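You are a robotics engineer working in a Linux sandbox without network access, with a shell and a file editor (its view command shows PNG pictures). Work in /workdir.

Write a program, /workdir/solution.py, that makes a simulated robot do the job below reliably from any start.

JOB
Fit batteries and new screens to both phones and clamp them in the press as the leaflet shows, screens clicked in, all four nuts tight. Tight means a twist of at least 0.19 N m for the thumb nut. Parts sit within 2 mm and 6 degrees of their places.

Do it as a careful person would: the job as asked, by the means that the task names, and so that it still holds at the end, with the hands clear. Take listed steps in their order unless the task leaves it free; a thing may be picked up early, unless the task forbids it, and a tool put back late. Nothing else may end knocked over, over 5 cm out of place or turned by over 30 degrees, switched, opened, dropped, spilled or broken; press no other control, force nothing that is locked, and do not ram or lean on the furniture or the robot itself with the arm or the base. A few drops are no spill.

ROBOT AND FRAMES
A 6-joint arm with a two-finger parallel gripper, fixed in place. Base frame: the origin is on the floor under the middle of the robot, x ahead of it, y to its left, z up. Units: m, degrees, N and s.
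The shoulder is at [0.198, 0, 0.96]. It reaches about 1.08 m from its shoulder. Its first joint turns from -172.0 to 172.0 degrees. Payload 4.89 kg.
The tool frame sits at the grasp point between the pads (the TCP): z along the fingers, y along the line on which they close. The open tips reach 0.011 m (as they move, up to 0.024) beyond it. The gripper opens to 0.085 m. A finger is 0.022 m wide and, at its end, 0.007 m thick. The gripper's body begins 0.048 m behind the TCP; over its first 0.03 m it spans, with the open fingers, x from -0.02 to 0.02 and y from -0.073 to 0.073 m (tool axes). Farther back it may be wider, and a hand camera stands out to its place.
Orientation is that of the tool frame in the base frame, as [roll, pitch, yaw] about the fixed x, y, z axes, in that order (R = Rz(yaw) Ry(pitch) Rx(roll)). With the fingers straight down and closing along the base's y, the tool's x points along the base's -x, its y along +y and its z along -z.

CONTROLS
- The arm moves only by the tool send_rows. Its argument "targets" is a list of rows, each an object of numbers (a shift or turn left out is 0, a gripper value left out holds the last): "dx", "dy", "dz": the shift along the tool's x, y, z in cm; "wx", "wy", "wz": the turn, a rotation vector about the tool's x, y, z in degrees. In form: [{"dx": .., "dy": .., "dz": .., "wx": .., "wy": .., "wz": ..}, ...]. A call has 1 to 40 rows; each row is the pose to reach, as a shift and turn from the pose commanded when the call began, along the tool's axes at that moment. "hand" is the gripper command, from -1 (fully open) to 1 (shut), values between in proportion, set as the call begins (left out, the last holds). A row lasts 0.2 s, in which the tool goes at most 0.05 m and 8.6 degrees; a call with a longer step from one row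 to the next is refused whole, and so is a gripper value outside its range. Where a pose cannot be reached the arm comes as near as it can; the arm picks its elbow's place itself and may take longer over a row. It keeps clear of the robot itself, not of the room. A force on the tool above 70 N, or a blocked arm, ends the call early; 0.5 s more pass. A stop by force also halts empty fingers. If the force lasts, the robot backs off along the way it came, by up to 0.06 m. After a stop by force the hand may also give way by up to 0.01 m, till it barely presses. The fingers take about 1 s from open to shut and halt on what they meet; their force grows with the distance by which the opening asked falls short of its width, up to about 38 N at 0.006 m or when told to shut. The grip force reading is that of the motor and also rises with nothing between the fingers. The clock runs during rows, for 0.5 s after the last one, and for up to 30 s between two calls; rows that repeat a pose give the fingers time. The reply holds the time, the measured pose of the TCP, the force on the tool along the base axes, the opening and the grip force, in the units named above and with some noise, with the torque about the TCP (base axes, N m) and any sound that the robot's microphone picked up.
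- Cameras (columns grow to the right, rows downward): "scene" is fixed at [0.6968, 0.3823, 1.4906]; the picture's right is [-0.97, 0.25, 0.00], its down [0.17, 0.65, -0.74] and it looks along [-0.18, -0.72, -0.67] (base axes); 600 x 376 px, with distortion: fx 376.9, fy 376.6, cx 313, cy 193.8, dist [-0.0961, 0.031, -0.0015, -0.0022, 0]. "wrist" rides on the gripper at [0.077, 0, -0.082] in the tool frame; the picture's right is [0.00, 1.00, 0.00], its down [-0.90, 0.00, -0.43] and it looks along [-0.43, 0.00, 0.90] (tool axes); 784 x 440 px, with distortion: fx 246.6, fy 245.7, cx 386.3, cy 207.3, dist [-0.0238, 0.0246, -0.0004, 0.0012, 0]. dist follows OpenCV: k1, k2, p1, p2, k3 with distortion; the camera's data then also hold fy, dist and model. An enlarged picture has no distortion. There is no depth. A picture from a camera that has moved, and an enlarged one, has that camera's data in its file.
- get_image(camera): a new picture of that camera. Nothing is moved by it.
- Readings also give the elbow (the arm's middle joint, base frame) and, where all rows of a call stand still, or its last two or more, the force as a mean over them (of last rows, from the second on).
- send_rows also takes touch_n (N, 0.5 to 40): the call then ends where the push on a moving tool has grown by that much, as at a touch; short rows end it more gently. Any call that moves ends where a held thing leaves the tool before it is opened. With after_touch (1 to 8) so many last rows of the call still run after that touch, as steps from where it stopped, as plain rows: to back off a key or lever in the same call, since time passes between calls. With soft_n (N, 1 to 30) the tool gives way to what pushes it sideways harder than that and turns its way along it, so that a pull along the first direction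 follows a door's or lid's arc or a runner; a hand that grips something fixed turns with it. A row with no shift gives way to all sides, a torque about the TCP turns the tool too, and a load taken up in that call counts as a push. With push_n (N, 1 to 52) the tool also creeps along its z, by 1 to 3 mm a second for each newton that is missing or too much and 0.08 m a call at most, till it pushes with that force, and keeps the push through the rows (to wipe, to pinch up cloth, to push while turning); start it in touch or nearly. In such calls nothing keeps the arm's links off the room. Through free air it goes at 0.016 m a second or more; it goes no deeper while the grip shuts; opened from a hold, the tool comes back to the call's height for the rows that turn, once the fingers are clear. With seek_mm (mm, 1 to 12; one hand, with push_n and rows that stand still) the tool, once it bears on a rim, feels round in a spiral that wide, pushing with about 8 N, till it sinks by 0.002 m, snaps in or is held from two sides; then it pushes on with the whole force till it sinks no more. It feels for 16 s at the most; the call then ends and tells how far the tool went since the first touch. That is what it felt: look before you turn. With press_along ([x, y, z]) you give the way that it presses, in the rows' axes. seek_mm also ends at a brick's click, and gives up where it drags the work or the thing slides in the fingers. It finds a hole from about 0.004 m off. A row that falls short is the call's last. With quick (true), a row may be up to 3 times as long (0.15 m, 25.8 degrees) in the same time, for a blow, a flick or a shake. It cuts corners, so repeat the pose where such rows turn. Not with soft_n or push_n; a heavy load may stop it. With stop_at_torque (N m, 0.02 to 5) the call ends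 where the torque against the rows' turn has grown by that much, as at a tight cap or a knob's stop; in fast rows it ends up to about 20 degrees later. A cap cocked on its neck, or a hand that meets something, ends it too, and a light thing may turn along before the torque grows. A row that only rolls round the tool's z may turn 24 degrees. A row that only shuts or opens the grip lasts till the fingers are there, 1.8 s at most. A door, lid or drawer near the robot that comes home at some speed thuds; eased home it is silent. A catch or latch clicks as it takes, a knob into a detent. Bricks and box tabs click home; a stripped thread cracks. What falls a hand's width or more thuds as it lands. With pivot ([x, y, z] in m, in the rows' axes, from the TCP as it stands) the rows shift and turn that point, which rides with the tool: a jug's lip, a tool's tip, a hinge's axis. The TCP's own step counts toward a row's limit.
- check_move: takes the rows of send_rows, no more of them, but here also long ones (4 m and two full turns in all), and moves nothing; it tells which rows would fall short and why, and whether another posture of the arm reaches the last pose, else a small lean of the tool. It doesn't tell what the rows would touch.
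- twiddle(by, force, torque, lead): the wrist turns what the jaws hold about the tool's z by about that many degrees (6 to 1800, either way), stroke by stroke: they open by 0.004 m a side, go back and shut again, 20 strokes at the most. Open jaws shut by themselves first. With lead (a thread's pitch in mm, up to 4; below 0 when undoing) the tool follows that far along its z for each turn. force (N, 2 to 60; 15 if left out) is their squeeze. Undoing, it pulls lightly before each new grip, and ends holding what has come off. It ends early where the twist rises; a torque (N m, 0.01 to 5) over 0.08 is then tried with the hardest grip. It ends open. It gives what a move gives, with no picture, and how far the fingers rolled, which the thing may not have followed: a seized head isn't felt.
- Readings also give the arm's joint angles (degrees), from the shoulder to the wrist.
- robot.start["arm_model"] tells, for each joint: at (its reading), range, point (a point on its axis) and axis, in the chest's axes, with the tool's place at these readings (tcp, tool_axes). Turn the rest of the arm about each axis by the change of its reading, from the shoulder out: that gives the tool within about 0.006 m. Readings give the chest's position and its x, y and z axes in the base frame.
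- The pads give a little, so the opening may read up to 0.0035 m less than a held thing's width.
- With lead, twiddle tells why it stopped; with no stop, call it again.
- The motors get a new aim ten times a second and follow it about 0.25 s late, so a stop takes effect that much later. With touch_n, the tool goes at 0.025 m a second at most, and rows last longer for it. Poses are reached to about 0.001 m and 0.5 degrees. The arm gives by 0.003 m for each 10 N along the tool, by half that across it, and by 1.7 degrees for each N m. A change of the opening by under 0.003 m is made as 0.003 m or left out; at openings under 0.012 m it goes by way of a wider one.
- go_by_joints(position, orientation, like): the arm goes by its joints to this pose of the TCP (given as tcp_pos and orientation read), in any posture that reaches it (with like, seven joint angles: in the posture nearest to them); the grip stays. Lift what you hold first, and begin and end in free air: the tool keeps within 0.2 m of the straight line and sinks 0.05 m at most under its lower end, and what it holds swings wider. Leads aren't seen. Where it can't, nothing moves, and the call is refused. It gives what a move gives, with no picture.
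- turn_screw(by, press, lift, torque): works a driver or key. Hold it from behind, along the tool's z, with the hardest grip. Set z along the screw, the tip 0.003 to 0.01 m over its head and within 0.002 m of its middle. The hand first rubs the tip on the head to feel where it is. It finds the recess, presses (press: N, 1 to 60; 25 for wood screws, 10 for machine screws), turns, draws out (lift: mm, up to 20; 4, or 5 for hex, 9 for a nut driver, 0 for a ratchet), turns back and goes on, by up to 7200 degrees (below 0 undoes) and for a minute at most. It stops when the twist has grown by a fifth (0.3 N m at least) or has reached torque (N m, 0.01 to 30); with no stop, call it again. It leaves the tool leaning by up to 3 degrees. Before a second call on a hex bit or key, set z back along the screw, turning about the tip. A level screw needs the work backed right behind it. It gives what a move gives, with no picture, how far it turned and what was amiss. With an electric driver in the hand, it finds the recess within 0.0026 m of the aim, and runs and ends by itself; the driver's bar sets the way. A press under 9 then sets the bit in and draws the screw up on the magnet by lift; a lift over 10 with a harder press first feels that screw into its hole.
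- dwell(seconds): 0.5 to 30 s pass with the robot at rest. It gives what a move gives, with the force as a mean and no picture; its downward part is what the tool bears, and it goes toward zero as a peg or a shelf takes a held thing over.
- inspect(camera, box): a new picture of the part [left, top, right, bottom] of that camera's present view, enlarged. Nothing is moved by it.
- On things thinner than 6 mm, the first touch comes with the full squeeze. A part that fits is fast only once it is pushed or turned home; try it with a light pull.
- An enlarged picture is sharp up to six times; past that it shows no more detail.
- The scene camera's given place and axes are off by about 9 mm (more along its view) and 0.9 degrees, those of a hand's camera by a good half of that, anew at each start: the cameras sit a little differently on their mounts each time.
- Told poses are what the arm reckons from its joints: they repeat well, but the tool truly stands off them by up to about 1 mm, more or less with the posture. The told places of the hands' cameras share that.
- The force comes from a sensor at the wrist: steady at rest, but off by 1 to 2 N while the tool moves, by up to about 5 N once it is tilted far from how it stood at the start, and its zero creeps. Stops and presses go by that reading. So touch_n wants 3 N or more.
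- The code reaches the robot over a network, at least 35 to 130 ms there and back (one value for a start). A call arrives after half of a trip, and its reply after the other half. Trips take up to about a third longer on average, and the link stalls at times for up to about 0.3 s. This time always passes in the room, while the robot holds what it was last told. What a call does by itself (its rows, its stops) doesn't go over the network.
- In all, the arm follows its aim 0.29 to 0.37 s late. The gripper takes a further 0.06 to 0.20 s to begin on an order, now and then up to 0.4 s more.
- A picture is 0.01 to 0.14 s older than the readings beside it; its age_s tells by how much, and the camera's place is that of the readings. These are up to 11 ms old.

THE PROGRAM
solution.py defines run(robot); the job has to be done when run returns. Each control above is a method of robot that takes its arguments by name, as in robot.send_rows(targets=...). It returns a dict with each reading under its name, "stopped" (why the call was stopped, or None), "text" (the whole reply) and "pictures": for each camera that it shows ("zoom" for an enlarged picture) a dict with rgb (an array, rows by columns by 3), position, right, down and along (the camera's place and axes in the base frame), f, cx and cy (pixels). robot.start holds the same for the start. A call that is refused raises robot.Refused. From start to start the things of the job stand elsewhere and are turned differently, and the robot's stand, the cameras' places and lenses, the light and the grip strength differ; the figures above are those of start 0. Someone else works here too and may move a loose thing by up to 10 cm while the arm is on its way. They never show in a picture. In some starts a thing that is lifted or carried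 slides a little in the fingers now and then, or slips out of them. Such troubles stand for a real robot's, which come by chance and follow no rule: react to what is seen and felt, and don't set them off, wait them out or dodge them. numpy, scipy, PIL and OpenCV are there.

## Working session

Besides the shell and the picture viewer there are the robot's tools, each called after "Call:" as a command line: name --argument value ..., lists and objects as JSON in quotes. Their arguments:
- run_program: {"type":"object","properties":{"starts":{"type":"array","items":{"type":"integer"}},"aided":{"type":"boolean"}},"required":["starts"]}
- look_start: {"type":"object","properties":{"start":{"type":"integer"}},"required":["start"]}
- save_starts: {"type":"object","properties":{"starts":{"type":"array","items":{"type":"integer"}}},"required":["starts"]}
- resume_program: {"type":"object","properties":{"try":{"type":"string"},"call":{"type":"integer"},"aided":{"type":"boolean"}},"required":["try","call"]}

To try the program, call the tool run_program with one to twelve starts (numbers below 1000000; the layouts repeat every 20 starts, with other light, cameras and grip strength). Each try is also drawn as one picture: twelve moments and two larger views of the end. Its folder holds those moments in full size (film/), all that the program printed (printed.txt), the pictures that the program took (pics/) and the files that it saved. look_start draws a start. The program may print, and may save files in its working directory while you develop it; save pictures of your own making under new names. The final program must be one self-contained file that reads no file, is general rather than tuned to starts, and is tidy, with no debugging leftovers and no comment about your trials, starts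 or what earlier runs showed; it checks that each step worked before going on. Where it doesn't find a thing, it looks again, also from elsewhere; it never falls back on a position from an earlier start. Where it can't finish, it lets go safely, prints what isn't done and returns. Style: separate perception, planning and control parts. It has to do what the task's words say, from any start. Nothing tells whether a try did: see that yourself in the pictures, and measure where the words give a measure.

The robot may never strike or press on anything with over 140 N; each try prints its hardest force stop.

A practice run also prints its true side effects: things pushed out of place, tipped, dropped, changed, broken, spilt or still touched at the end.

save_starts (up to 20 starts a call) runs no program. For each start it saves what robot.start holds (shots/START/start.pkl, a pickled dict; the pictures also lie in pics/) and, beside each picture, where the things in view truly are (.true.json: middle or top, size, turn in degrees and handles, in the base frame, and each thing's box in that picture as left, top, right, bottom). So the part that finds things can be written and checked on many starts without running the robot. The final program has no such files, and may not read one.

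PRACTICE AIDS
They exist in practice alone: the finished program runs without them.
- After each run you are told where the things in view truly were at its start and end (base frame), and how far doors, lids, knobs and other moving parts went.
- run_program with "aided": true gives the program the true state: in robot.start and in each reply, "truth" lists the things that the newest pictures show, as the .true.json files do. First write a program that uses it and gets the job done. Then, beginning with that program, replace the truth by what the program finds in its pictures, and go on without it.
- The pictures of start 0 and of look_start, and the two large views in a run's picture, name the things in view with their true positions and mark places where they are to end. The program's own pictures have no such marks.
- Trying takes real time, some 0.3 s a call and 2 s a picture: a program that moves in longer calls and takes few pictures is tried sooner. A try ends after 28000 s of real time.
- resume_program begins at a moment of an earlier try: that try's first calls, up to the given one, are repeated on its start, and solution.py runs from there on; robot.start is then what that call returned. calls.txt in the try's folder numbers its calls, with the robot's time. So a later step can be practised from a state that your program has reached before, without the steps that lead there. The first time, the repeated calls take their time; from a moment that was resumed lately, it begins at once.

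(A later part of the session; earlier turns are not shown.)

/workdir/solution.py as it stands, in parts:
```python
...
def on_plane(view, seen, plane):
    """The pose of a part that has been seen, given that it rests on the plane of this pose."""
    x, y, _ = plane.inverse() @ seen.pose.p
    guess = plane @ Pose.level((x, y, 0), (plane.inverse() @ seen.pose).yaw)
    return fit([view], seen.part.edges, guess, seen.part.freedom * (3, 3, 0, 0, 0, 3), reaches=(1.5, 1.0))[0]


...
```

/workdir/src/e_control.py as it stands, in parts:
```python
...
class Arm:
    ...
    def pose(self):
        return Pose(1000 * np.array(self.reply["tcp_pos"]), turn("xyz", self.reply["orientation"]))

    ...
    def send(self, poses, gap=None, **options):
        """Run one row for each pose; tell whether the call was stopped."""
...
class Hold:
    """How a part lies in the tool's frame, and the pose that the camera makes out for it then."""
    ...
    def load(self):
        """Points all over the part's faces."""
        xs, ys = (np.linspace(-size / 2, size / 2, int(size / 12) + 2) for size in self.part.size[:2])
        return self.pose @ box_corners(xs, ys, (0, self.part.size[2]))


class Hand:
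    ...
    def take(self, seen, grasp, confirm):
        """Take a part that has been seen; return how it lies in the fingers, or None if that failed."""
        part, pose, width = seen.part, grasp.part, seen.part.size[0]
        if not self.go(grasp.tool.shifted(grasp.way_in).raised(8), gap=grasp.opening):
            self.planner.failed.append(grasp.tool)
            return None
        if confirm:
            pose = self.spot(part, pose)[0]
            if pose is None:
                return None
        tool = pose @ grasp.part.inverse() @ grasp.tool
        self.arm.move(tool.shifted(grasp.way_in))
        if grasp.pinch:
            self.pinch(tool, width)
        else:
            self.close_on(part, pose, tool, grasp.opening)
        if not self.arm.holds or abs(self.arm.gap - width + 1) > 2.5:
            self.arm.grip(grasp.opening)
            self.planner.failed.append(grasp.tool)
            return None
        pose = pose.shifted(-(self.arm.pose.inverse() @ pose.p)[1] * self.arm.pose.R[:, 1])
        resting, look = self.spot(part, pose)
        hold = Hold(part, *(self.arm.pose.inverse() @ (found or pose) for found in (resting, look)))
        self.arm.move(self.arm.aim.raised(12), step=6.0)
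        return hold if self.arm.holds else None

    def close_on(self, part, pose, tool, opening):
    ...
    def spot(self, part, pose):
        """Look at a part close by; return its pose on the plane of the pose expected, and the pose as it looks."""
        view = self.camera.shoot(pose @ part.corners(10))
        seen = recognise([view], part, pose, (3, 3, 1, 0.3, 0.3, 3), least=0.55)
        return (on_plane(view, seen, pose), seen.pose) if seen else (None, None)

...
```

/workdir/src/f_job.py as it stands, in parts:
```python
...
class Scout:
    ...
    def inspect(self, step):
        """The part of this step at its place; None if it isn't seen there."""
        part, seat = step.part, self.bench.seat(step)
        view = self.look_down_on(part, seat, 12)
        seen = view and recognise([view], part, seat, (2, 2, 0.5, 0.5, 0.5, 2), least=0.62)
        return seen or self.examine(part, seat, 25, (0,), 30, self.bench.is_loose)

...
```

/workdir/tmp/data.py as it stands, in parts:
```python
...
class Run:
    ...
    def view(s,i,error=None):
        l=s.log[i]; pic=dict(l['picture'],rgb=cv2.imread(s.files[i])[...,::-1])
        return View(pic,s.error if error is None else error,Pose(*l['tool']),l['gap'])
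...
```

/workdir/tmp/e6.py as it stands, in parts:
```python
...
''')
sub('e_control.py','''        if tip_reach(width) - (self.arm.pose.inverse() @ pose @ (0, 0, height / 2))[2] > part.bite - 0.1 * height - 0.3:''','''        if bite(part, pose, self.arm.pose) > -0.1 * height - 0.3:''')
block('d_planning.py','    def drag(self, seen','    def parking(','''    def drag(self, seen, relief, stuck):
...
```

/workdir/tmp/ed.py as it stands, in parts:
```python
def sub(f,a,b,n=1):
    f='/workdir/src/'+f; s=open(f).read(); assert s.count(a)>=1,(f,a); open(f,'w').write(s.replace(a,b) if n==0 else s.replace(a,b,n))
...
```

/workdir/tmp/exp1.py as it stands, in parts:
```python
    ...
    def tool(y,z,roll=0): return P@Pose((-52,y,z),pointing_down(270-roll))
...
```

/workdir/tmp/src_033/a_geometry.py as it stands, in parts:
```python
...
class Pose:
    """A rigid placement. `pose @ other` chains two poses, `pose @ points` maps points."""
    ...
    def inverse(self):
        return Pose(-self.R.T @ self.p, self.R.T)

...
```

```bash
cd /workdir && for r in 035_start216 035_start215 034_start209 034_start204; do echo "== $r"; awk '/> take black screen/{f=1} f{print} /< inspect black/{if(f)exit}' runs/$r/trace.txt | cut -c1-210 | grep -v picture; done
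```

```text
== 035_start216
> take black screen #255 lean 0 swing -2 tips [ 0.  0. -5.] open 70
    #256 381.7 send {'hand': -0.64} p[ 236.9 -111.8   67.6] F[-0.1  0.   0.5] T0.0 gap 70.4/0.0
    #257 382.9 send {'hand': -0.64} p[ 237.4 -112.6   32.4] F[0.3 0.2 1.2] T0.02 gap 70.4/0.1
      fit (array([ 0.07,  0.67, -0.07, -0.07, -0.03,  0.  ]), 1.0)
    #259 384.2 send {} p[ 236.9 -112.    24.3] F[0.2 0.3 0.8] T0.0 gap 70.4/0.1
    #260 386.2 send {'touch_n': 5.0} p[ 237.1 -111.7   12.9] F[0.  0.2 1.1] T0.0 gap 70.4/0.0
    #261 388.0 send {'hand': -0.27} p[ 237.1 -111.7   13.1] F[0.1 0.2 1.4] T0.01 gap 58.0/18.8 | black  [ 1.  0. 12.] t0
      fit (array([-0.49, -0.1 , -0.03, -0.09, -0.03,  0.32]), 1.0)
    #263 389.7 send {} p[ 237.1 -111.6   25.3] F[0.4 0.5 0. ] T-0.01 gap 58.0/17.8 | black  [ 1.  0. 12.] t0
< take black screen: [ 0.04  0.48 14.15] look [-0.    0.03 -0.03 -0.09 -0.03  0.01] (8s)
> place black screen in the blue bay #263
    #264 393.9 send {} p[52.3 -0.1 38.8] F[-0.3  0.1  0.6] T0.04 gap 58.0/17.6 | blue p [ 0. -0. 35.] t0 | black  [ 1.  0. 12.] t0
> measure black screen #264
      fit (array([ 0.99,  0.61, -0.29, -0.2 , -0.02, -0.08]), 0.98)
      fit (array([ 0.99,  0.62, -0.3 , -0.19, -0.01, -0.08]), 0.98)
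      fit (array([ 0.99,  0.62,  2.2 , -0.19, -0.01, -0.08]), 0.98)
      fit (array([ 0.98,  0.34,  4.81, -0.12, -0.02, -0.06]), 0.98)
      fit (array([ 0.36,  2.01, -2.39, -3.02,  0.09,  0.74]), 0.73)
      fit (array([ 0.93, -3.23,  1.68, -1.1 ,  0.  ,  0.02]), 0.74)
      fit (array([ 0.97, -4.24,  4.44, -0.69, -0.01, -0.05]), 0.74)
      fit None
      fit None
      fit None
      fit (array([ 1.  , -5.07, -0.41, -0.36, -0.  , -0.07]), 0.56)
      fit (array([ 1.  , -5.07,  2.09, -0.36,  0.  , -0.07]), 0.56)
      fit (array([-0.8 , -4.37, -0.92, -0.71, -0.01, -0.01]), 0.85)
      fit None
      fit None
      fit None
      fit (array([ 0.99,  0.55, -0.32, -4.18, -0.02, -0.07]), 0.98)
      fit (array([ 1.01,  0.25,  2.36, -4.01, -0.01, -0.09]), 0.99)
      fit (array([ 0.67,  0.79,  3.67, -3.14, -0.05, -0.53]), 0.87)
      fit (array([ 0.99,  0.92, -0.28,  3.67, -0.01, -0.08]), 0.98)
      fit None
      fit None
      fit None
      fit None
      fit (array([ 0.33,  1.24,  2.5 , -7.25, -0.08, -0.82]), 0.87)
      fit None
      fit None
      fit None
      fit None
      fit None
      fit None
      fit None
      fit None
      fit None
< measure black screen: [-0.57 -0.5  14.43] look [-0.    0.03 -0.03 -0.09 -0.03  0.01] (1s)
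    #266 396.0 send {} p[51.7 -0.9 39. ] F[-0.4  0.   0. ] T0.02 gap 58.0/18.0 | blue p [-1. -1. 35.] t0 | black  [ 1.  1. 12.] t0
    #267 397.5 send {'touch_n': 6.0} p[51.8 -1.  30.8] F[-0.2  0.4  0.7] T-0.01 gap 58.0/18.0 | blue p [-1. -1. 27.] t0 | black  [ 1.  1. 12.] t0
    #268 400.0 send {'touch_n': 6.0} p[52.  -0.7 26.7] F[ 0.3 -0.1  1.6] T0.01 gap 58.0/18.3 !! stopped in row 10: touch | blue p [-1. -1. 23.] t0 | black  [ 0.  0. 12.] t0
    #269 401.7 send {'hand': -0.49} p[52.  -0.7 26.7] F[ 0.4 -0.   1. ] T0.01 gap 63.9/0.2
    #270 402.9 send {} p[51.6 -0.7 51.3] F[-0.4  0.4  0.3] T-0.01 gap 63.9/0.0
< place black screen in the blue bay: True (14s)
< bring black screen in the blue bay: True (22s)
> settle black screen in the blue bay #270
> inspect black screen in the blue bay #270
    #271 404.1 send {'hand': -1.0} p[51.8 -0.7 68.3] F[0.5 0.3 0.4] T0.0 gap 84.9/0.0
    #272 405.5 send {'hand': -1.0} p[ 49.9  54.7 120.5] F[-0.3  0.   0.5] T-0.02 gap 84.9/0.0
      fit (array([-0.24,  0.44, -0.33, -0.23,  0.24,  2.02]), 0.8)
< inspect black screen in the blue bay: <black screen [51.76  0.44  6.97 -0.23  0.24  2.02] 0.80> (2s)
== 035_start215
> take black screen #261 lean 0 swing 1 tips [ 0.  0. -5.] open 70
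    #262 372.1 send {'hand': -0.64} p[ 254.6 -138.3   68.2] F[ 0.1  0.7 -0.3] T0.0 gap 70.0/0.2
    #263 373.2 send {'hand': -0.64} p[ 255.1 -139.    32.5] F[0.5 0.3 0. ] T-0.02 gap 70.0/0.1
      fit (array([-0.16,  0.17, -0.19,  0.08, -0.06, -0.04]), 1.0)
    #265 374.3 send {} p[ 255.  -138.8   23.9] F[ 0.9  0.5 -0.3] T-0.01 gap 70.0/0.0
    #266 376.2 send {'touch_n': 5.0} p[ 254.9 -139.1   13.1] F[ 0.4  0.6 -0.2] T-0.01 gap 70.0/0.2
    #267 377.9 send {'hand': -0.27} p[ 254.8 -139.2   13.3] F[0.3 0.6 0.2] T-0.01 gap 58.0/20.1 | black  [-0.  0. 13.] t0
      fit (array([-0.11,  0.11, -0.01,  0.09,  0.03,  0.02]), 1.0)
    #269 379.5 send {} p[ 254.8 -138.8   24.8] F[ 0.7  0.7 -1.5] T-0.02 gap 58.0/19.7 | black  [ 0.  0. 13.] t0
< take black screen: [-0.71  0.11 14.46] look [ 0.   -0.01 -0.01  0.09  0.03  0.01] (7s)
> place black screen in the blue bay #269
    #270 384.0 send {} p[52. -1. 39.] F[ 0.3  0.2 -1. ] T-0.02 gap 58.0/19.6 | blue p [-1. -1. 36.] t0 | black  [-0.  0. 13.] t0
> measure black screen #270
      fit (array([ 0.46,  0.79, -0.37, -0.37, -0.  , -0.  ]), 0.99)
      fit (array([ 0.46,  0.81, -0.41, -0.35,  0.  ,  0.01]), 0.99)
      fit (array([ 0.48,  0.33,  2.27, -0.22,  0.01, -0.03]), 1.0)
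      fit (array([ 0.46, -0.2 ,  4.83,  0.07, -0.  , -0.04]), 1.0)
      fit (array([-0.01,  2.22, -2.42, -3.21,  0.09,  0.65]), 0.74)
      fit (array([ 0.46, -4.3 ,  1.88, -0.72, -0.  , -0.02]), 0.77)
      fit (array([ 0.46, -4.9 ,  4.56, -0.51, -0.  , -0.  ]), 0.98)
      fit None
      fit None
      fit None
      fit (array([ 0.46, -5.25, -0.49, -0.32, -0.  , -0.  ]), 0.58)
      fit (array([ 0.46, -4.78,  1.91, -0.53, -0.  , -0.01]), 0.59)
      fit (array([-0.07, -5.68,  2.38, -3.09,  0.08,  0.63]), 0.77)
      fit None
      fit None
      fit None
      fit (array([ 0.46,  0.14, -0.19, -4.15,  0.01, -0.01]), 1.0)
      fit (array([ 0.46, -0.05,  2.35, -3.93, -0.  , -0.05]), 0.99)
      fit (array([ 0.22, -0.18,  3.85, -2.8 , -0.05, -0.41]), 0.85)
      fit (array([ 0.46,  0.83, -0.35,  3.65,  0.  ,  0.01]), 0.99)
      fit None
      fit None
      fit None
      fit None
      fit (array([-0.12,  0.38,  2.42, -6.67, -0.07, -0.82]), 0.81)
      fit None
      fit None
      fit None
      fit None
      fit None
      fit None
      fit None
      fit None
      fit None
< measure black screen: [-1.51 -0.34 14.83] look [ 0.   -0.01 -0.01  0.09  0.03  0.01] (1s)
    #272 385.9 send {} p[51.3 -2.  39.1] F[ 0.4  0.1 -0.8] T-0.03 gap 58.0/19.6 | blue p [-2. -1. 36.] t0 | black  [-0.  0. 13.] t0
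    #273 387.2 send {'touch_n': 6.0} p[51.1 -1.9 31.7] F[ 0.3  0.5 -0.8] T-0.01 gap 58.0/20.2 | blue p [-2. -1. 29.] t0 | black  [-0.  0. 13.] t0
    #274 389.8 send {'touch_n': 6.0} p[51.3 -1.8 26.1] F[0.6 0.6 0.3] T0.0 gap 58.0/20.1 !! stopped in row 10: touch | blue p [-1. -1. 23.] t0 | black  [-0.  0. 13.] t0
    #275 391.2 send {'hand': -0.49} p[51.5 -1.8 26.1] F[ 0.7  0.3 -0.3] T-0.01 gap 64.0/0.1
    #276 392.3 send {} p[51.2 -1.5 50.8] F[ 0.4  0.2 -0.6] T-0.02 gap 64.0/0.1
< place black screen in the blue bay: True (14s)
< bring black screen in the blue bay: True (22s)
> settle black screen in the blue bay #276
> inspect black screen in the blue bay #276
    #277 393.4 send {'hand': -1.0} p[51.3 -1.8 68.3] F[ 0.4  0.1 -0.9] T-0.03 gap 84.8/0.1
    #278 394.6 send {'hand': -1.0} p[ 54.2  54.9 122. ] F[ 0.6  0.8 -0.9] T-0.03 gap 84.8/0.0
      fit (array([ 0.18, -0.3 , -0.26,  0.03,  0.15,  1.25]), 0.84)
< inspect black screen in the blue bay: <black screen [52.18 -0.3   7.04  0.03  0.15  1.25] 0.84> (2s)
== 034_start209
> take black screen #235 lean 0 swing 1 tips [ 0.  0. -5.] open 70
    #236 380.3 send {'hand': -0.64} p[ 252.1 -137.4   68.2] F[-0.1  0.3 -0.4] T-0.01 gap 70.3/0.0
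    #237 381.5 send {'hand': -0.64} p[ 252.3 -137.2   32.2] F[0.  0.6 0.1] T0.01 gap 70.3/0.1
      fit (array([ 0.09,  0.52, -0.28, -0.19,  0.09, -0.02]), 0.95)
    #239 382.9 send {} p[ 252.5 -137.2   24.2] F[ 0.1  0.1 -0.2] T-0.01 gap 70.3/0.1
    #240 384.9 send {'touch_n': 5.0} p[ 252.2 -137.    13. ] F[-0.1  0.4 -0.4] T0.0 gap 70.3/0.1
    #241 386.8 send {'hand': -0.27} p[ 252.2 -137.    13.1] F[-0.1  0.4 -0.2] T0.0 gap 58.1/18.1 | black  [ 1. -1. 13.] t0
      fit (array([ 0.54,  0.03, -0.19, -0.05,  0.04,  0.04]), 0.99)
    #243 388.4 send {} p[ 252.2 -137.2   25. ] F[ 0.2  0.5 -1.1] T-0.01 gap 58.1/17.7 | black  [ 0. -1. 13.] t0
< take black screen: [-0.18 -0.53 14.38] look [ 0.01  0.09 -0.19 -0.05  0.04  0.  ] (12s)
> place black screen in the blue bay #243
    #244 393.0 send {} p[51.6 -0.5 39. ] F[ 0.2  0.2 -0.5] T-0.01 gap 58.1/18.3 | blue p [-1. -1. 36.] t0 | black  [-0. -1. 13.] t0
> measure black screen #244
      fit (array([-0.55,  0.59, -0.12, -0.1 ,  0.02,  0.03]), 0.97)
      fit (array([-0.55,  0.6 , -0.13, -0.1 ,  0.02,  0.03]), 0.97)
      fit (array([-0.55,  0.6 ,  2.36, -0.09,  0.02,  0.03]), 0.97)
      fit None
      fit (array([-1.07,  1.89, -2.19, -3.03,  0.1 ,  0.71]), 0.79)
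      fit (array([-1.07,  1.92,  0.29, -3.  ,  0.11,  0.71]), 0.77)
      fit (array([-0.55, -5.1 ,  4.84, -0.27,  0.01,  0.02]), 0.97)
      fit None
      fit None
      fit None
      fit None
      fit None
      fit (array([ 0.13, -5.59,  2.59, -3.14, -0.07, -0.91]), 0.74)
      fit None
      fit None
      fit None
      fit (array([-0.56,  0.3 , -0.07, -4.  ,  0.01,  0.02]), 0.95)
      fit (array([-0.54,  0.15,  2.56, -3.88,  0.02,  0.01]), 0.97)
      fit (array([-0.54,  0.33,  5.05, -3.88,  0.02,  0.01]), 0.97)
      fit (array([-0.55,  0.91, -0.09,  3.72,  0.01,  0.03]), 0.97)
      fit None
      fit None
      fit None
      fit None
      fit (array([-0.54,  0.77,  5.  , -8.88,  0.03,  0.01]), 0.97)
      fit None
      fit None
      fit None
      fit (array([ -0.54,  -0.01,   0.07, -14.88,   0.02,   0.01]), 0.97)
      fit None
      fit None
      fit (array([-0.84,  8.19, -0.03, 11.97,  0.08,  0.42]), 0.69)
      fit (array([-0.64,  7.56,  2.37, 11.98,  0.03,  0.13]), 0.63)
      fit None
< measure black screen: [-0.77  0.02 14.5 ] look [ 0.01  0.09 -0.19 -0.05  0.04  0.  ] (2s)
    #246 395.1 send {} p[51.8 -0.5 39. ] F[-0.2 -0.2 -0.4] T0.0 gap 58.1/18.3 | blue p [-1. -1. 36.] t0 | black  [-0. -1. 13.] t0
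    #247 396.6 send {'touch_n': 6.0} p[51.6 -0.6 31.2] F[ 1.1  0.  -0.4] T0.01 gap 58.1/18.0 | blue p [-1. -2. 28.] t0 | black  [-0. -1. 13.] t0
    #248 399.1 send {'touch_n': 6.0} p[51.5 -0.3 26.3] F[ 0.7 -0.2  1.3] T0.01 gap 58.1/18.1 !! stopped in row 10: touch | blue p [-1. -2. 23.] t0 | black  [ 0. -1. 12.] t0
    #249 400.7 send {'hand': -0.49} p[51.6 -0.2 26.4] F[0.3 0.4 0.1] T0.01 gap 64.0/0.1
    #250 401.9 send {} p[52.  -1.  51.1] F[ 0.4 -0.1 -0.3] T-0.01 gap 64.0/0.1
< place black screen in the blue bay: True (20s)
< bring black screen in the blue bay: True (33s)
> settle black screen in the blue bay #250
> inspect black screen in the blue bay #250
    #251 403.2 send {'hand': -1.0} p[52.  -1.2 68.3] F[ 0.1 -0.1 -1.3] T0.0 gap 84.8/0.0
    #252 404.6 send {'hand': -1.0} p[ 54.3  57.9 117.4] F[ 0.4  0.  -0.9] T-0.01 gap 84.8/0.0
      fit (array([ 0.46, -0.25, -0.35,  0.15,  0.14,  0.98]), 0.71)
< inspect black screen in the blue bay: <black screen [52.46 -0.25  6.95  0.15  0.14  0.98] 0.71> (3s)
== 034_start204
> take black screen #207 lean 0 swing -0 tips [ 0.  0. -5.] open 70
    #208 308.1 send {'hand': -0.64} p[ 271.2 -124.9   68.1] F[ 0.4  0.  -0.1] T0.0 gap 70.1/0.1
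    #209 309.1 send {'hand': -0.64} p[ 272.  -125.3   32.5] F[ 0.2  0.1 -0.3] T0.02 gap 70.1/0.0
      fit (array([-0.16,  0.99, -0.07, -0.21,  0.  , -0.01]), 0.96)
    #211 310.3 send {} p[ 271.6 -124.5   23.7] F[ 0.1 -0.2  0.1] T0.02 gap 70.1/0.1
    #212 312.2 send {'touch_n': 5.0} p[ 271.5 -124.4   13.6] F[0.3 0.1 0.5] T0.03 gap 70.1/0.1
    #213 313.8 send {'hand': -0.27} p[ 271.5 -124.4   13.7] F[0.2 0.1 0.4] T0.02 gap 57.9/16.8 | black  [ 0. -1. 13.] t0
      fit (array([ 0.57, -0.54,  0.07, -0.08, -0.04,  0.08]), 0.99)
    #215 315.2 send {} p[ 271.3 -124.9   25. ] F[ 0.1 -0.1 -0.6] T0.01 gap 57.9/17.2 | black  [ 0. -0. 13.] t0
< take black screen: [ 0.43 -0.57 14.99] look [-0.01 -0.05  0.07 -0.08 -0.04  0.04] (11s)
> place black screen in the blue bay #215
    #216 319.7 send {} p[51.3  0.3 39.3] F[ 0.2 -0.  -0.5] T0.0 gap 57.9/17.6 | blue p [-0.  0. 36.] t0 | black  [ 0. -0. 17.] t2
> measure black screen #216
      fit (array([ 0.59,  0.09, -2.01, -1.59, -0.  ,  0.48]), 0.58)
      fit (array([-0.35,  0.67, -4.17, -0.15, -0.15,  0.17]), 0.88)
      fit (array([-0.35,  0.67, -1.67, -0.14, -0.15,  0.17]), 0.88)
      fit (array([-0.33,  0.45,  0.82,  0.02, -0.13,  0.14]), 0.88)
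      fit None
      fit None
      fit (array([-0.41,  2.08, -1.25, -3.17, -0.05,  0.23]), 0.66)
      fit None
      fit (array([-0.39,  0.11,  0.14,  2.7 ,  0.01,  0.19]), 0.56)
      fit None
      fit None
      fit None
      fit None
      fit None
      fit None
      fit None
      fit None
      fit (array([-0.34,  0.32, -1.69, -3.95, -0.13,  0.17]), 0.88)
      fit (array([-0.34,  0.49,  0.79, -3.97, -0.13,  0.17]), 0.88)
      fit (array([-0.36,  1.25, -4.18,  3.75, -0.16,  0.15]), 0.86)
      fit (array([-0.36,  1.08, -1.69,  3.76, -0.16,  0.15]), 0.86)
      fit (array([-0.35,  0.62,  0.87,  3.86, -0.15,  0.16]), 0.88)
      fit None
      fit None
      fit None
      fit None
      fit None
      fit None
      fit None
      fit None
      fit None
      fit None
      fit None
      fit None
< measure black screen: [-0.01 -0.24 19.17] look [-0.01 -0.05  0.07 -0.08 -0.04  0.04] (2s)
    #218 321.6 send {} p[51.4  0.3 39.3] F[ 0.  -0.4 -0.5] T-0.01 gap 57.9/18.0 | blue p [-0.  0. 36.] t0 | black  [ 0. -0. 17.] t2
    #219 322.6 send {'touch_n': 6.0} p[51.8  0.3 36. ] F[ 0.6  0.  -0.8] T0.02 gap 57.9/17.8 | blue p [-0.  1. 33.] t0 | black  [ 0. -0. 17.] t2
    #220 325.9 send {'touch_n': 6.0} p[51.8  0.2 26.2] F[0.6 0.5 4.4] T0.01 gap 57.9/17.4 | blue p [ 0. -0. 23.] t0 | black  [ 0. -0. 17.] t2
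    #221 327.8 send {'hand': -0.49} p[51.8  0.2 26.4] F[0.2 0.2 0.1] T0.02 gap 63.2/0.0
    #222 328.8 send {} p[52.   0.3 49.6] F[ 0.4 -0.1 -0.6] T0.01 gap 63.2/0.1
< place black screen in the blue bay: True (22s)
< bring black screen in the blue bay: True (34s)
> settle black screen in the blue bay #222
> inspect black screen in the blue bay #222
    #223 329.9 send {'hand': -1.0} p[51.8 -0.1 67.6] F[ 0.3 -0.2 -0.5] T-0.02 gap 85.1/0.1
    #224 331.3 send {'hand': -1.0} p[ 46.6  54.1 129.8] F[ 0.1  0.3 -0.5] T0.01 gap 85.1/0.0
      fit (array([ 0.36, -0.58, -0.36, -0.24,  0.01,  0.06]), 0.84)
< inspect black screen in the blue bay: <black screen [52.36 -0.58  6.94 -0.24  0.01  0.06] 0.84> (3s)
```

```bash
cd /workdir && cat > tmp/yaw2.py <<'E'
import sys,glob,re,numpy as np
num=lambda s:[float(x) for x in re.findall(r'-?\d+\.?\d*',s)]
for col in ('black','white'):
  print(col)
  for d in sorted(sum([glob.glob(f'runs/{p}_start*') for p in sys.argv[1:]],[])):
    try: T=open(d+'/trace.txt').read().split('\n')
    except: continue
    tk=ms=None; last=None; first=None
    for i,l in enumerate(T):
        if l.startswith(f'< take {col} screen: ['): tk=num(l)[:3]; ms=None
        if l.startswith(f'> measure {col} screen'):
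            f=[x for x in T[i+1:i+3] if 'fit' in x]; first=num(f[0])[:6] if f and 'None' not in f[0] else None
        if l.startswith(f'< measure {col} screen: ['): ms=num(l)[:3]
        if l.startswith(f'< place {col} screen') and 'True' in l: last=T[i-3]
        if l.startswith(f'< inspect {col} screen') and ms and last:
            v=num(l.split(': ',1)[1]) if 'None' not in l else None
            p=num(last.split(' p[')[1].split(']')[0])
            print(d[5:],'first',first and first[:3],'change',np.round(np.subtract(ms,tk),1),'at',p,'touch' if 'touch' in last.split('gap')[1] else '     ','->',v and (v[0],v[1],v[5])); ms=None
E
python3 tmp/yaw2.py 029 030 031 032 034 035 | cut -c1-170
```

```text
black
030_start20 first [0.22, -0.28, 0.87] change [ 0.2 -0.2 -0.9] at [52.1, 0.2, 26.6]       -> (52.03, -0.85, -0.3)
031_start22 first [0.29, 0.12, -0.36] change [0. 0. 0.] at [50.6, 1.1, 25.7] touch -> (51.87, -0.05, 0.12)
031_start25 first [0.43, -0.07, -0.1] change [0. 0. 0.] at [51.6, -1.2, 25.3] touch -> (52.18, 0.19, 0.04)
031_start27 first [0.4, 0.92, -0.56] change [-0.9 -0.4  0.6] at [52.4, -1.2, 25.8] touch -> (52.1, -0.28, -0.05)
032_start33 first [-0.75, 0.13, -0.08] change [0. 0. 0.] at [51.6, 13.1, 25.8] touch -> (52.23, -0.08, 1.1)
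032_start34 first [-0.21, 0.61, 0.04] change [0. 0. 0.] at [53.3, 0.5, 25.5] touch -> (52.28, -0.17, 0.07)
032_start35 first [0.54, 0.38, 0.44] change [0. 0. 0.] at [52.9, 0.6, 26.6]       -> (52.24, 0.22, 0.05)
034_start204 first [0.59, 0.09, -2.01] change [-0.4  0.3  4.2] at [51.8, 0.2, 26.2]       -> (52.36, -0.58, 0.06)
034_start205 first [-0.54, 0.65, 0.07] change [0. 0. 0.] at [52.0, 0.0, 25.5] touch -> (51.8, 0.35, 0.43)
034_start206 first [-0.24, 0.49, -0.33] change [0. 0. 0.] at [51.2, 0.3, 25.9] touch -> (51.6, -0.02, 0.09)
034_start207 first [0.04, 0.52, -0.4] change [0. 0. 0.] at [51.9, 0.8, 25.6] touch -> (51.72, 0.27, 0.01)
034_start208 first [-0.19, 0.37, -0.45] change [0. 0. 0.] at [51.5, 0.3, 25.7] touch -> (51.86, 0.21, -0.11)
034_start209 first [-0.55, 0.59, -0.12] change [-0.6  0.6  0.1] at [51.5, -0.3, 26.3] touch -> (52.46, -0.25, 0.98)
034_start209 first [-0.17, -0.06, 0.17] change [0. 0. 0.] at [51.3, 0.7, 25.8]       -> (51.84, -0.68, 0.19)
034_start210 first [0.13, 0.22, 0.18] change [0. 0. 0.] at [51.6, -0.6, 25.8] touch -> (51.84, 0.29, -0.12)
034_start211 first [0.02, 0.47, 0.04] change [0. 0. 0.] at [52.1, 0.6, 25.5] touch -> (52.11, -0.04, -0.06)
035_start212 first [-0.05, 0.38, -0.54] change [0. 0. 0.] at [52.0, 0.1, 25.7] touch -> (52.2, -0.21, -0.14)
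035_start213 first [-0.08, 0.43, 0.3] change [0. 0. 0.] at [52.6, -0.0, 25.7] touch -> (51.81, 0.65, 0.2)
035_start214 first [-0.21, 0.6, -0.16] change [0. 0. 0.] at [51.8, 0.3, 25.6] touch -> (52.08, 0.33, 0.13)
035_start215 first [0.46, 0.79, -0.37] change [-0.8 -0.4  0.4] at [51.3, -1.8, 26.1] touch -> (52.18, -0.3, 1.25)
035_start216 first [0.99, 0.61, -0.29] change [-0.6 -1.   0.3] at [52.0, -0.7, 26.7] touch -> (51.76, 0.44, 2.02)
035_start217 first [-0.73, 0.24, -0.07] change [0. 0. 0.] at [51.7, 0.7, 25.3] touch -> (52.0, -0.07, -0.16)
035_start218 first [0.25, 0.27, -0.49] change [0. 0. 0.] at [51.8, 0.6, 25.4] touch -> (51.77, 0.39, 0.23)
035_start219 first [0.31, -0.58, 0.26] change [0. 0. 0.] at [51.6, 1.1, 25.5] touch -> (52.19, 0.74, 0.03)
white
030_start26 first [-0.08, -0.6, -0.29] change [0. 0. 0.] at [-52.8, 0.3, 25.4]       -> (-51.8, -0.59, -0.23)
031_start22 first [0.31, -0.62, -0.04] change [0. 0. 0.] at [-53.0, 1.3, 25.5] touch -> (-52.15, 0.82, -0.01)
031_start25 first [0.24, -0.36, -0.12] change [0. 0. 0.] at [-53.1, 0.5, 25.5] touch -> (-52.46, -0.86, -0.02)
031_start27 first [0.27, -0.18, 0.07] change [0. 0. 0.] at [-51.9, 0.9, 25.4] touch -> (-51.92, 0.24, -0.0)
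032_start33 first [-0.6, -0.25, -0.14] change [0. 0. 0.] at [-52.3, 0.3, 25.8] touch -> (-52.01, 0.33, 0.28)
032_start34 first [-0.41, 0.46, -0.06] change [0. 0. 0.] at [-51.7, 0.3, 26.0] touch -> (-52.24, 0.33, -0.53)
032_start35 first [0.57, 0.2, 0.01] change [0. 0. 0.] at [-50.6, 0.0, 25.6] touch -> (-52.04, 0.15, 0.2)
034_start204 first [-0.41, -0.35, 0.22] change [0. 0. 0.] at [-51.8, 0.6, 25.7] touch -> (-51.58, 0.15, 0.06)
034_start205 first [-0.42, 0.32, 0.34] change [0. 0. 0.] at [-52.1, -0.0, 25.5] touch -> (-52.39, -0.04, -0.03)
034_start206 first [-0.42, 0.0, -0.18] change [0. 0. 0.] at [-52.4, 1.2, 26.1] touch -> (-51.89, 0.15, 0.02)
034_start207 first [0.19, -0.04, -0.26] change [0. 0. 0.] at [-51.9, 0.3, 25.8] touch -> (-51.89, 0.19, -0.18)
034_start208 first [0.01, -0.33, -0.4] change [0. 0. 0.] at [-52.4, 0.6, 25.6] touch -> (-51.86, 0.52, -0.29)
034_start209 first [-0.34, 0.07, -0.12] change [0. 0. 0.] at [-52.1, 0.4, 25.6] touch -> (-52.12, 0.25, 0.1)
034_start210 first [0.27, 0.01, 0.17] change [0. 0. 0.] at [-52.5, 0.8, 25.8] touch -> (-52.36, -0.28, -0.2)
034_start211 first [-0.41, -0.23, 0.2] change [0. 0. 0.] at [-52.7, 0.3, 25.7] touch -> (-52.52, -0.07, -0.11)
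035_start212 first [0.25, -0.31, -0.06] change [0. 0. 0.] at [-52.4, 0.2, 25.5] touch -> (-52.17, 0.07, 0.04)
035_start213 first [0.3, 0.28, 0.08] change [0. 0. 0.] at [-51.2, 0.4, 25.5] touch -> (-52.16, 0.17, -0.31)
035_start214 first [0.02, 0.13, 0.1] change [0. 0. 0.] at [-52.3, 0.5, 25.7] touch -> (-52.25, 0.31, 0.03)
035_start215 first [0.86, 0.11, 0.43] change [-0.1 -0.9 -0.4] at [-52.0, 0.4, 25.7] touch -> (-52.35, -0.16, -0.14)
035_start216 first [0.73, 0.0, 0.48] change [ 0.  -0.7 -0.5] at [-52.6, 1.1, 26.5] touch -> (-51.66, 0.19, -0.63)
035_start217 first [-0.86, -0.06, -0.35] change [0.1 0.9 0.4] at [-51.9, 0.3, 25.6] touch -> (-52.2, 0.35, -0.12)
035_start218 first [0.14, 0.06, -0.04] change [0. 0. 0.] at [-52.3, 0.6, 25.6]       -> (-52.08, 0.05, -0.13)
035_start219 first [0.27, -1.09, 0.19] change [ 1.1 -0.3 -0.2] at [-53.5, 1.1, 25.9] touch -> (-52.11, 0.18, -0.11)
```

```bash
cd /workdir && python3 - <<'E'
import pickle,re,numpy as np
exec(open('src/a_geometry.py').read())
for run in ('035_start216','034_start209'):
    L=pickle.load(open(f'/workdir/runs/{run}/log.pkl','rb'))
    P=Pose(*L['press'])
    T=open(f'/workdir/runs/{run}/trace.txt').read().split('\n')
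    pos={}
    for l in T:
        m=re.match(r'\s+#(\d+) [\d.]+ send.* p\[([^\]]*)\]',l)
        if m: pos[int(m[1])]=np.array(m[2].split(),float)
    print(L['log'][30]['picture'])
    D=[]
    for e in L['log'][12:]:
        if e['call']-1 in pos and 'tool' in e: D.append(P.inverse()@e['tool'][0]-pos[e['call']-1])
    D=np.array(D); print(len(D),D.mean(0),D.std(0),abs(D).max(0))
E
```

```text
{'position': array([ 0.6115, -0.2662,  0.9528]), 'right': array([ 0.7066,  0.7077, -0.0018]), 'down': array([ 0.6393, -0.6373,  0.4302]), 'along': array([ 0.3033, -0.3052, -0.9027]), 'f': 518.7, 'cx': 396.2, 'cy': 440.4, 'age_s': 0.049}
339 [-0.77208249 -0.06374343 -0.23430938] [0.30651622 0.24645283 0.18635781] [1.6413224  1.10312007 0.7945482 ]
{'position': array([ 0.461 , -0.4078,  0.8699]), 'right': array([0.7048, 0.7095, 0.0035]), 'down': array([ 0.6383, -0.6363,  0.4332]), 'along': array([ 0.3096, -0.303 , -0.9013]), 'f': 420.4, 'cx': 401.1, 'cy': 175.0, 'age_s': 0.026}
137 [0.25701673 0.04206024 0.08935181] [0.19716862 0.16162137 0.17129728] [1.25061571 0.47684777 0.498538  ]
```

```bash
cd /workdir/tmp && python3 - <<'E'
from ed import *
import inspect,ed
print(inspect.getsource(ed))
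E
```

```text
def sub(f,a,b,n=1):
    f='/workdir/src/'+f; s=open(f).read(); assert s.count(a)>=1,(f,a); open(f,'w').write(s.replace(a,b) if n==0 else s.replace(a,b,n))
def block(f,start,end,new):
    f='/workdir/src/'+f; s=open(f).read(); i=s.index(start); j=s.index(end,i+1) if end else len(s); open(f,'w').write(s[:i]+new+s[j:])
```

```bash
cd /workdir/tmp && python3 - <<'E'
from ed import *
sub('e_control.py','''        resting, look = self.spot(part, pose)
        hold = Hold(part, *(self.arm.pose.inverse() @ (found or pose) for found in (resting, look)))
''','''        resting, look = self.spot(part, pose)
        held = self.arm.pose.inverse() @ (resting or pose)
''')
sub('e_control.py','''        return hold if self.arm.holds else None
''','''        return Hold(part, held, look or held) if self.arm.holds else None
''')
sub('e_control.py','''"""Look at a part close by; return its pose on the plane of the pose expected, and the pose as it looks."""''',
 '''"""Look at a part close by; return its pose on the plane of the pose expected, and as it looks from the tool."""''')
sub('e_control.py','''(on_plane(view, seen, pose), seen.pose) if seen''','''(on_plane(view, seen, pose), view.tool.inverse() @ seen.pose) if seen''')
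E
cd /workdir && ./build.sh && python3 -c "import ast;ast.parse(open('solution.py').read())" && grep -n "open(\|print(\|import \|sleep\|truth" solution.py; awk 'length>135' solution.py | wc -l; md5sum solution.py; cp solution.py tmp/final_a.py
```

```text
8:import re
9:from dataclasses import dataclass
10:from itertools import product, takewhile
11:from typing import Callable
13:import cv2
14:import numpy as np
15:from scipy.ndimage import gaussian_filter1d
16:from scipy.optimize import least_squares
17:from scipy.spatial.transform import Rotation
1814:        print(f"Stopped: {trouble}. Still to do: {'; '.join(job.to_do)}.")
0
ef80734277bb381d6c59afda4ef40edf  solution.py
```

Call:
run_program --starts '[300,301,302,303,304,305]'

```text
start 300: the program ran to its end; ended at 2063 s after 1193 calls; force stops 0; side effects: none; picture: runs/036_start300/film.png
truly, at the start (base frame, m): gold phone body middle [0.619, -0.244, 0.756], turned -133.0 degrees; slim battery middle [0.774, -0.284, 0.755], turned -133.0 degrees; silicone pad middle [0.74, -0.117, 0.755], turned -133.0 degrees; press plate middle [0.746, -0.365, 0.757], turned -133.0 degrees; washer middle [0.801, -0.227, 0.754], turned -133.0 degrees; washer middle [0.835, -0.19, 0.754], turned -133.0 degrees; blue phone body middle [0.32, -0.531, 0.756], turned -131.0 degrees; slim battery middle [0.375, -0.681, 0.755], turned -131.0 degrees; silicone pad middle [0.205, -0.664, 0.755], turned -131.0 degrees; press plate middle [0.453, -0.645, 0.757], turned -131.0 degrees; washer middle [0.321, -0.714, 0.754], turned -131.0 degrees; washer middle [0.288, -0.752, 0.754], turned -131.0 degrees; white screen middle [0.679, -0.181, 0.754], turned -133.0 degrees; thumb nut middle [0.912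, -0.31, 0.752], turned 81.0 degrees; thumb nut middle [0.84, -0.06, 0.747], turned -150.0 degrees; black screen middle [0.262, -0.598, 0.754], turned -131.0 degrees
truly, at the end (base frame, m): gold phone body middle [0.625, -0.425, 0.757], turned -135.0 degrees; silicone pad middle [0.624, -0.425, 0.765], turned -135.0 degrees; press plate middle [0.624, -0.425, 0.771], turned -135.0 degrees; blue phone body middle [0.551, -0.499, 0.757], turned -135.0 degrees; silicone pad middle [0.552, -0.498, 0.765], turned -135.0 degrees; press plate middle [0.552, -0.499, 0.771], turned -135.0 degrees; washer middle [0.606, -0.553, 0.776], turned -128.0 degrees; white screen middle [0.625, -0.425, 0.761], turned -135.0 degrees; thumb nut middle [0.496, -0.443, 0.784], turned -16.0 degrees; thumb nut middle [0.607, -0.553, 0.784], turned 145.0 degrees; black screen middle [0.551, -0.499, 0.761], turned -134.0 degrees; thumb nut middle [0.68, -0.48, 0.784], turned 164.0 degrees; thumb nut middle [0.57, -0.369, 0.784], turned 129.0 degrees; parts board middle [0.748, -0.246, 0.746], turned -133.0 degrees; leaflet middle [0.769, -0.707, 0.873], turned -133.0 degrees; parts board middle [0.335, -0.66, 0.746], turned -131.0 degrees

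start 301: the program ran to its end; ended at 2268 s after 1324 calls; force stops 0; side effects: none; picture: runs/036_start301/film.png
truly, at the start (base frame, m): gold phone body middle [0.568, -0.23, 0.756], turned -135.0 degrees; slim battery middle [0.722, -0.273, 0.755], turned -135.0 degrees; silicone pad middle [0.691, -0.104, 0.755], turned -135.0 degrees; press plate middle [0.693, -0.353, 0.757], turned -135.0 degrees; washer middle [0.75, -0.216, 0.754], turned -135.0 degrees; washer middle [0.785, -0.18, 0.754], turned -135.0 degrees; blue phone body middle [0.312, -0.469, 0.756], turned -137.0 degrees; slim battery middle [0.351, -0.625, 0.755], turned -137.0 degrees; silicone pad middle [0.184, -0.589, 0.755], turned -137.0 degrees; press plate middle [0.432, -0.597, 0.757], turned -137.0 degrees; washer middle [0.294, -0.651, 0.754], turned -137.0 degrees; washer middle [0.257, -0.685, 0.754], turned -137.0 degrees; white screen middle [0.629, -0.167, 0.754], turned -135.0 degrees; thumb nut middle [0.942, -0.314, 0.747], turned 87.0 degrees; thumb nut middle [0.837, -0.349, 0.747], turned -81.0 degrees; black screen middle [0.248, -0.529, 0.754], turned -137.0 degrees
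truly, at the end (base frame, m): gold phone body middle [0.554, -0.425, 0.757], turned -135.0 degrees; press plate middle [0.554, -0.425, 0.771], turned -135.0 degrees; blue phone body middle [0.481, -0.498, 0.757], turned -135.0 degrees; press plate middle [0.481, -0.498, 0.771], turned -135.0 degrees; washer middle [0.536, -0.554, 0.776], turned -140.0 degrees; white screen middle [0.554, -0.425, 0.761], turned -135.0 degrees; thumb nut middle [0.61, -0.479, 0.784], turned -59.0 degrees; thumb nut middle [0.499, -0.369, 0.784], turned -145.0 degrees; black screen middle [0.481, -0.498, 0.761], turned -135.0 degrees; thumb nut middle [0.426, -0.443, 0.784], turned 125.0 degrees; thumb nut middle [0.536, -0.553, 0.784], turned 113.0 degrees; parts board middle [0.313, -0.599, 0.746], turned -137.0 degrees; parts board middle [0.697, -0.234, 0.746], turned -135.0 degrees; leaflet middle [0.692, -0.713, 0.873], turned -133.0 degrees

start 302: the program ran to its end; ended at 1941 s after 1112 calls; force stops 0; side effects: none; picture: runs/036_start302/film.png
truly, at the start (base frame, m): gold phone body middle [0.48, -0.17, 0.756], turned -137.0 degrees; slim battery middle [0.633, -0.218, 0.755], turned -137.0 degrees; silicone pad middle [0.608, -0.049, 0.755], turned -137.0 degrees; press plate middle [0.6, -0.297, 0.757], turned -137.0 degrees; washer middle [0.663, -0.162, 0.754], turned -137.0 degrees; washer middle [0.699, -0.127, 0.754], turned -137.0 degrees; blue phone body middle [0.226, -0.407, 0.756], turned -131.0 degrees; slim battery middle [0.281, -0.557, 0.755], turned -131.0 degrees; silicone pad middle [0.111, -0.54, 0.755], turned -131.0 degrees; press plate middle [0.359, -0.521, 0.757], turned -131.0 degrees; washer middle [0.227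, -0.589, 0.754], turned -131.0 degrees; washer middle [0.194, -0.627, 0.754], turned -131.0 degrees; white screen middle [0.544, -0.109, 0.754], turned -137.0 degrees; thumb nut middle [0.538, -0.474, 0.747], turned 62.0 degrees; thumb nut middle [0.85, -0.231, 0.747], turned 4.0 degrees; black screen middle [0.169, -0.473, 0.754], turned -131.0 degrees
truly, at the end (base frame, m): gold phone body middle [0.484, -0.354, 0.757], turned -135.0 degrees; silicone pad middle [0.483, -0.354, 0.765], turned -135.0 degrees; press plate middle [0.483, -0.354, 0.771], turned -135.0 degrees; blue phone body middle [0.41, -0.428, 0.757], turned -135.0 degrees; silicone pad middle [0.409, -0.428, 0.765], turned -135.0 degrees; press plate middle [0.41, -0.428, 0.771], turned -135.0 degrees; washer middle [0.465, -0.483, 0.776], turned -128.0 degrees; white screen middle [0.484, -0.354, 0.761], turned -135.0 degrees; thumb nut middle [0.429, -0.298, 0.784], turned -22.0 degrees; thumb nut middle [0.539, -0.409, 0.785], turned -18.0 degrees; black screen middle [0.41, -0.428, 0.761], turned -135.0 degrees; thumb nut middle [0.465, -0.482, 0.784], turned -108.0 degrees; thumb nut middle [0.355, -0.372, 0.784], turned -37.0 degrees; parts board middle [0.241, -0.535, 0.746], turned -131.0 degrees; parts board middle [0.609, -0.178, 0.746], turned -137.0 degrees; leaflet middle [0.664, -0.612, 0.873], turned -142.0 degrees

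start 303: the program ran to its end; ended at 2052 s after 1203 calls; force stops 0; side effects: none; picture: runs/036_start303/film.png
truly, at the start (base frame, m): gold phone body middle [0.563, -0.03, 0.756], turned -139.0 degrees; slim battery middle [0.713, -0.086, 0.755], turned -139.0 degrees; silicone pad middle [0.696, 0.084, 0.755], turned -139.0 degrees; press plate middle [0.677, -0.163, 0.757], turned -139.0 degrees; washer middle [0.746, -0.032, 0.754], turned -139.0 degrees; washer middle [0.784, 0.001, 0.754], turned -139.0 degrees; blue phone body middle [0.291, -0.292, 0.756], turned -134.0 degrees; slim battery middle [0.338, -0.445, 0.755], turned -134.0 degrees; silicone pad middle [0.169, -0.42, 0.755], turned -134.0 degrees; press plate middle [0.417, -0.413, 0.757], turned -134.0 degrees; washer middle [0.282, -0.475, 0.754], turned -134.0 degrees; washer middle [0.247, -0.511, 0.754], turned -134.0 degrees; white screen middle [0.63, 0.027, 0.754], turned -139.0 degrees; thumb nut middle [0.798, 0.157, 0.747], turned 108.0 degrees; thumb nut middle [0.752, -0.138, 0.752], turned -140.0 degrees; black screen middle [0.23, -0.356, 0.754], turned -134.0 degrees
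truly, at the end (base frame, m): gold phone body middle [0.554, -0.213, 0.757], turned -135.0 degrees; silicone pad middle [0.554, -0.213, 0.765], turned -135.0 degrees; press plate middle [0.554, -0.213, 0.771], turned -135.0 degrees; blue phone body middle [0.481, -0.286, 0.757], turned -135.0 degrees; silicone pad middle [0.481, -0.286, 0.765], turned -135.0 degrees; press plate middle [0.48, -0.286, 0.771], turned -135.0 degrees; washer middle [0.535, -0.341, 0.776], turned -134.0 degrees; white screen middle [0.554, -0.213, 0.761], turned -135.0 degrees; thumb nut middle [0.536, -0.341, 0.784], turned 53.0 degrees; thumb nut middle [0.61, -0.267, 0.784], turned 149.0 degrees; black screen middle [0.481, -0.286, 0.761], turned -135.0 degrees; thumb nut middle [0.426, -0.231, 0.784], turned 134.0 degrees; thumb nut middle [0.499, -0.157, 0.784], turned -106.0 degrees; parts board middle [0.691, -0.045, 0.746], turned -139.0 degrees; parts board middle [0.298, -0.422, 0.746], turned -134.0 degrees; leaflet middle [0.727, -0.482, 0.873], turned -142.0 degrees

start 304: the program ran to its end; ended at 2089 s after 1173 calls; force stops 0; side effects: none; picture: runs/036_start304/film.png
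truly, at the start (base frame, m): gold phone body middle [0.63, -0.172, 0.756], turned -135.0 degrees; slim battery middle [0.784, -0.216, 0.755], turned -135.0 degrees; silicone pad middle [0.754, -0.047, 0.755], turned -135.0 degrees; press plate middle [0.754, -0.296, 0.757], turned -135.0 degrees; washer middle [0.812, -0.159, 0.754], turned -135.0 degrees; washer middle [0.848, -0.124, 0.754], turned -135.0 degrees; blue phone body middle [0.37, -0.432, 0.756], turned -135.0 degrees; slim battery middle [0.414, -0.586, 0.755], turned -135.0 degrees; silicone pad middle [0.245, -0.556, 0.755], turned -135.0 degrees; press plate middle [0.494, -0.556, 0.757], turned -135.0 degrees; washer middle [0.357, -0.614, 0.754], turned -135.0 degrees; washer middle [0.322, -0.65, 0.754], turned -135.0 degrees; white screen middle [0.692, -0.11, 0.754], turned -135.0 degrees; thumb nut middle [0.983, -0.301, 0.747], turned 38.0 degrees; thumb nut middle [0.994, -0.166, 0.747], turned -31.0 degrees; black screen middle [0.308, -0.494, 0.754], turned -135.0 degrees
truly, at the end (base frame, m): gold phone body middle [0.626, -0.354, 0.757], turned -135.0 degrees; press plate middle [0.626, -0.354, 0.771], turned -135.0 degrees; blue phone body middle [0.552, -0.427, 0.757], turned -135.0 degrees; silicone pad middle [0.551, -0.428, 0.765], turned -135.0 degrees; press plate middle [0.552, -0.428, 0.771], turned -135.0 degrees; washer middle [0.607, -0.483, 0.776], turned -135.0 degrees; white screen middle [0.626, -0.354, 0.761], turned -135.0 degrees; thumb nut middle [0.68, -0.409, 0.784], turned -53.0 degrees; thumb nut middle [0.607, -0.482, 0.785], turned -62.0 degrees; black screen middle [0.552, -0.427, 0.761], turned -135.0 degrees; thumb nut middle [0.496, -0.372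, 0.785], turned -135.0 degrees; thumb nut middle [0.57, -0.298, 0.784], turned 164.0 degrees; parts board middle [0.375, -0.561, 0.746], turned -135.0 degrees; parts board middle [0.759, -0.177, 0.746], turned -135.0 degrees; leaflet middle [0.842, -0.548, 0.873], turned -139.0 degrees

start 305: the program ran to its end; ended at 2082 s after 1209 calls; force stops 0; side effects: none; picture: runs/036_start305/film.png
truly, at the start (base frame, m): gold phone body middle [0.618, -0.099, 0.756], turned -137.0 degrees; slim battery middle [0.771, -0.148, 0.755], turned -137.0 degrees; silicone pad middle [0.746, 0.022, 0.755], turned -137.0 degrees; press plate middle [0.738, -0.227, 0.757], turned -137.0 degrees; washer middle [0.8, -0.092, 0.754], turned -137.0 degrees; washer middle [0.837, -0.057, 0.754], turned -137.0 degrees; blue phone body middle [0.384, -0.333, 0.756], turned -138.0 degrees; slim battery middle [0.419, -0.489, 0.755], turned -138.0 degrees; silicone pad middle [0.253, -0.45, 0.755], turned -138.0 degrees; press plate middle [0.501, -0.463, 0.757], turned -138.0 degrees; washer middle [0.361, -0.514, 0.754], turned -138.0 degrees; washer middle [0.324, -0.548, 0.754], turned -138.0 degrees; white screen middle [0.682, -0.039, 0.754], turned -137.0 degrees; thumb nut middle [0.96, -0.25, 0.747], turned -17.0 degrees; thumb nut middle [0.854, -0.197, 0.752], turned -45.0 degrees; black screen middle [0.318, -0.392, 0.754], turned -138.0 degrees
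truly, at the end (base frame, m): gold phone body middle [0.625, -0.283, 0.757], turned -135.0 degrees; silicone pad middle [0.626, -0.283, 0.765], turned -135.0 degrees; press plate middle [0.626, -0.283, 0.771], turned -135.0 degrees; blue phone body middle [0.552, -0.356, 0.757], turned -135.0 degrees; silicone pad middle [0.552, -0.358, 0.764], turned -135.0 degrees; press plate middle [0.552, -0.357, 0.771], turned -135.0 degrees; washer middle [0.606, -0.412, 0.776], turned -143.0 degrees; white screen middle [0.625, -0.283, 0.761], turned -135.0 degrees; thumb nut middle [0.68, -0.338, 0.784], turned -102.0 degrees; thumb nut middle [0.57, -0.228, 0.784], turned -109.0 degrees; black screen middle [0.552, -0.356, 0.761], turned -135.0 degrees; thumb nut middle [0.496, -0.301, 0.784], turned -58.0 degrees; thumb nut middle [0.607, -0.412, 0.784], turned 164.0 degrees; parts board middle [0.382, -0.462, 0.746], turned -138.0 degrees; leaflet middle [0.771, -0.517, 0.873], turned -132.0 degrees; parts board middle [0.747, -0.108, 0.746], turned -137.0 degrees
```

```bash
cd /workdir && ls runs/036_start305 && for r in runs/036_start*; do echo "== $r: printed: [$(cat $r/printed.txt)]"; done; head -c 1500 runs/036_start305/calls.txt; echo; tail -n 12 runs/036_start305/calls.txt | cut -c1-400
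```

```text
calls.txt
film
film.png
pics
printed.txt
solution.py
== runs/036_start300: printed: []
== runs/036_start301: printed: []
== runs/036_start302: printed: []
== runs/036_start303: printed: []
== runs/036_start304: printed: []
== runs/036_start305: printed: []
1 0.1 s inspect
2 1.2 s send_rows
3 4.0 s send_rows
4 4.0 s inspect
5 6.5 s send_rows
6 6.6 s inspect
7 8.9 s send_rows
8 8.9 s inspect
9 12.4 s send_rows
10 12.4 s inspect
11 14.2 s send_rows
12 14.3 s inspect
13 17.7 s send_rows
14 21.1 s send_rows
15 21.1 s inspect
16 22.9 s send_rows
17 23.0 s inspect
18 26.4 s send_rows
19 26.4 s inspect
20 28.3 s send_rows
21 30.3 s send_rows
22 34.1 s send_rows
23 35.6 s send_rows
24 36.8 s send_rows
25 37.9 s send_rows
26 37.9 s inspect
27 39.6 s send_rows
28 39.6 s inspect
29 41.2 s send_rows
30 41.3 s inspect
31 42.7 s send_rows
32 42.8 s inspect
33 44.4 s send_rows
34 44.5 s inspect
35 45.8 s send_rows
36 48.6 s send_rows
37 48.6 s inspect
38 55.1 s send_rows
39 55.1 s inspect
40 62.2 s send_rows
41 62.2 s inspect
42 68.6 s send_rows
43 68.6 s inspect
44 74.3 s send_rows
45 74.3 s inspect
46 80.0 s send_rows
47 80.0 s inspect
48 86.1 s send_rows
49 86.1 s inspect
50 87.7 s send_rows
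51 87.7 s inspect
52 89.4 s send_rows
53 90.5 s send_rows
54 90.5 s inspect
55 91.7 s send_rows
56 93.9 s send_rows
57 96.1 s send_rows
58 96.1 s inspect
59 97.7 s send_rows
60 101.8 s send_rows
61 101.9 s inspect
62 103.6 s send_rows
63 104.9 s send_rows
64 108.2 s send_rows
65 110.0 s send_rows
66 111.1 s send_rows
67 112.2 s send_rows
68 113.6 s send_rows
69 113.6 s inspect
70 115.7 s send_rows
71 118.3 s send_rows
72 120.7 s send_rows
73 122.2 s send_rows
74 123.6 s send_rows
75 125.7 s send_rows
76 125.8 s inspect
77 127.3 s send_rows
78 127.4 s in
1198 2065.2 s send_rows
1199 2066.2 s send_rows
1200 2068.0 s send_rows
1201 2069.1 s send_rows
1202 2070.9 s send_rows
1203 2072.0 s send_rows
1204 2074.4 s send_rows
1205 2076.3 s send_rows
1206 2077.3 s send_rows
1207 2079.0 s send_rows
1208 2080.2 s send_rows
1209 2082.1 s send_rows
```

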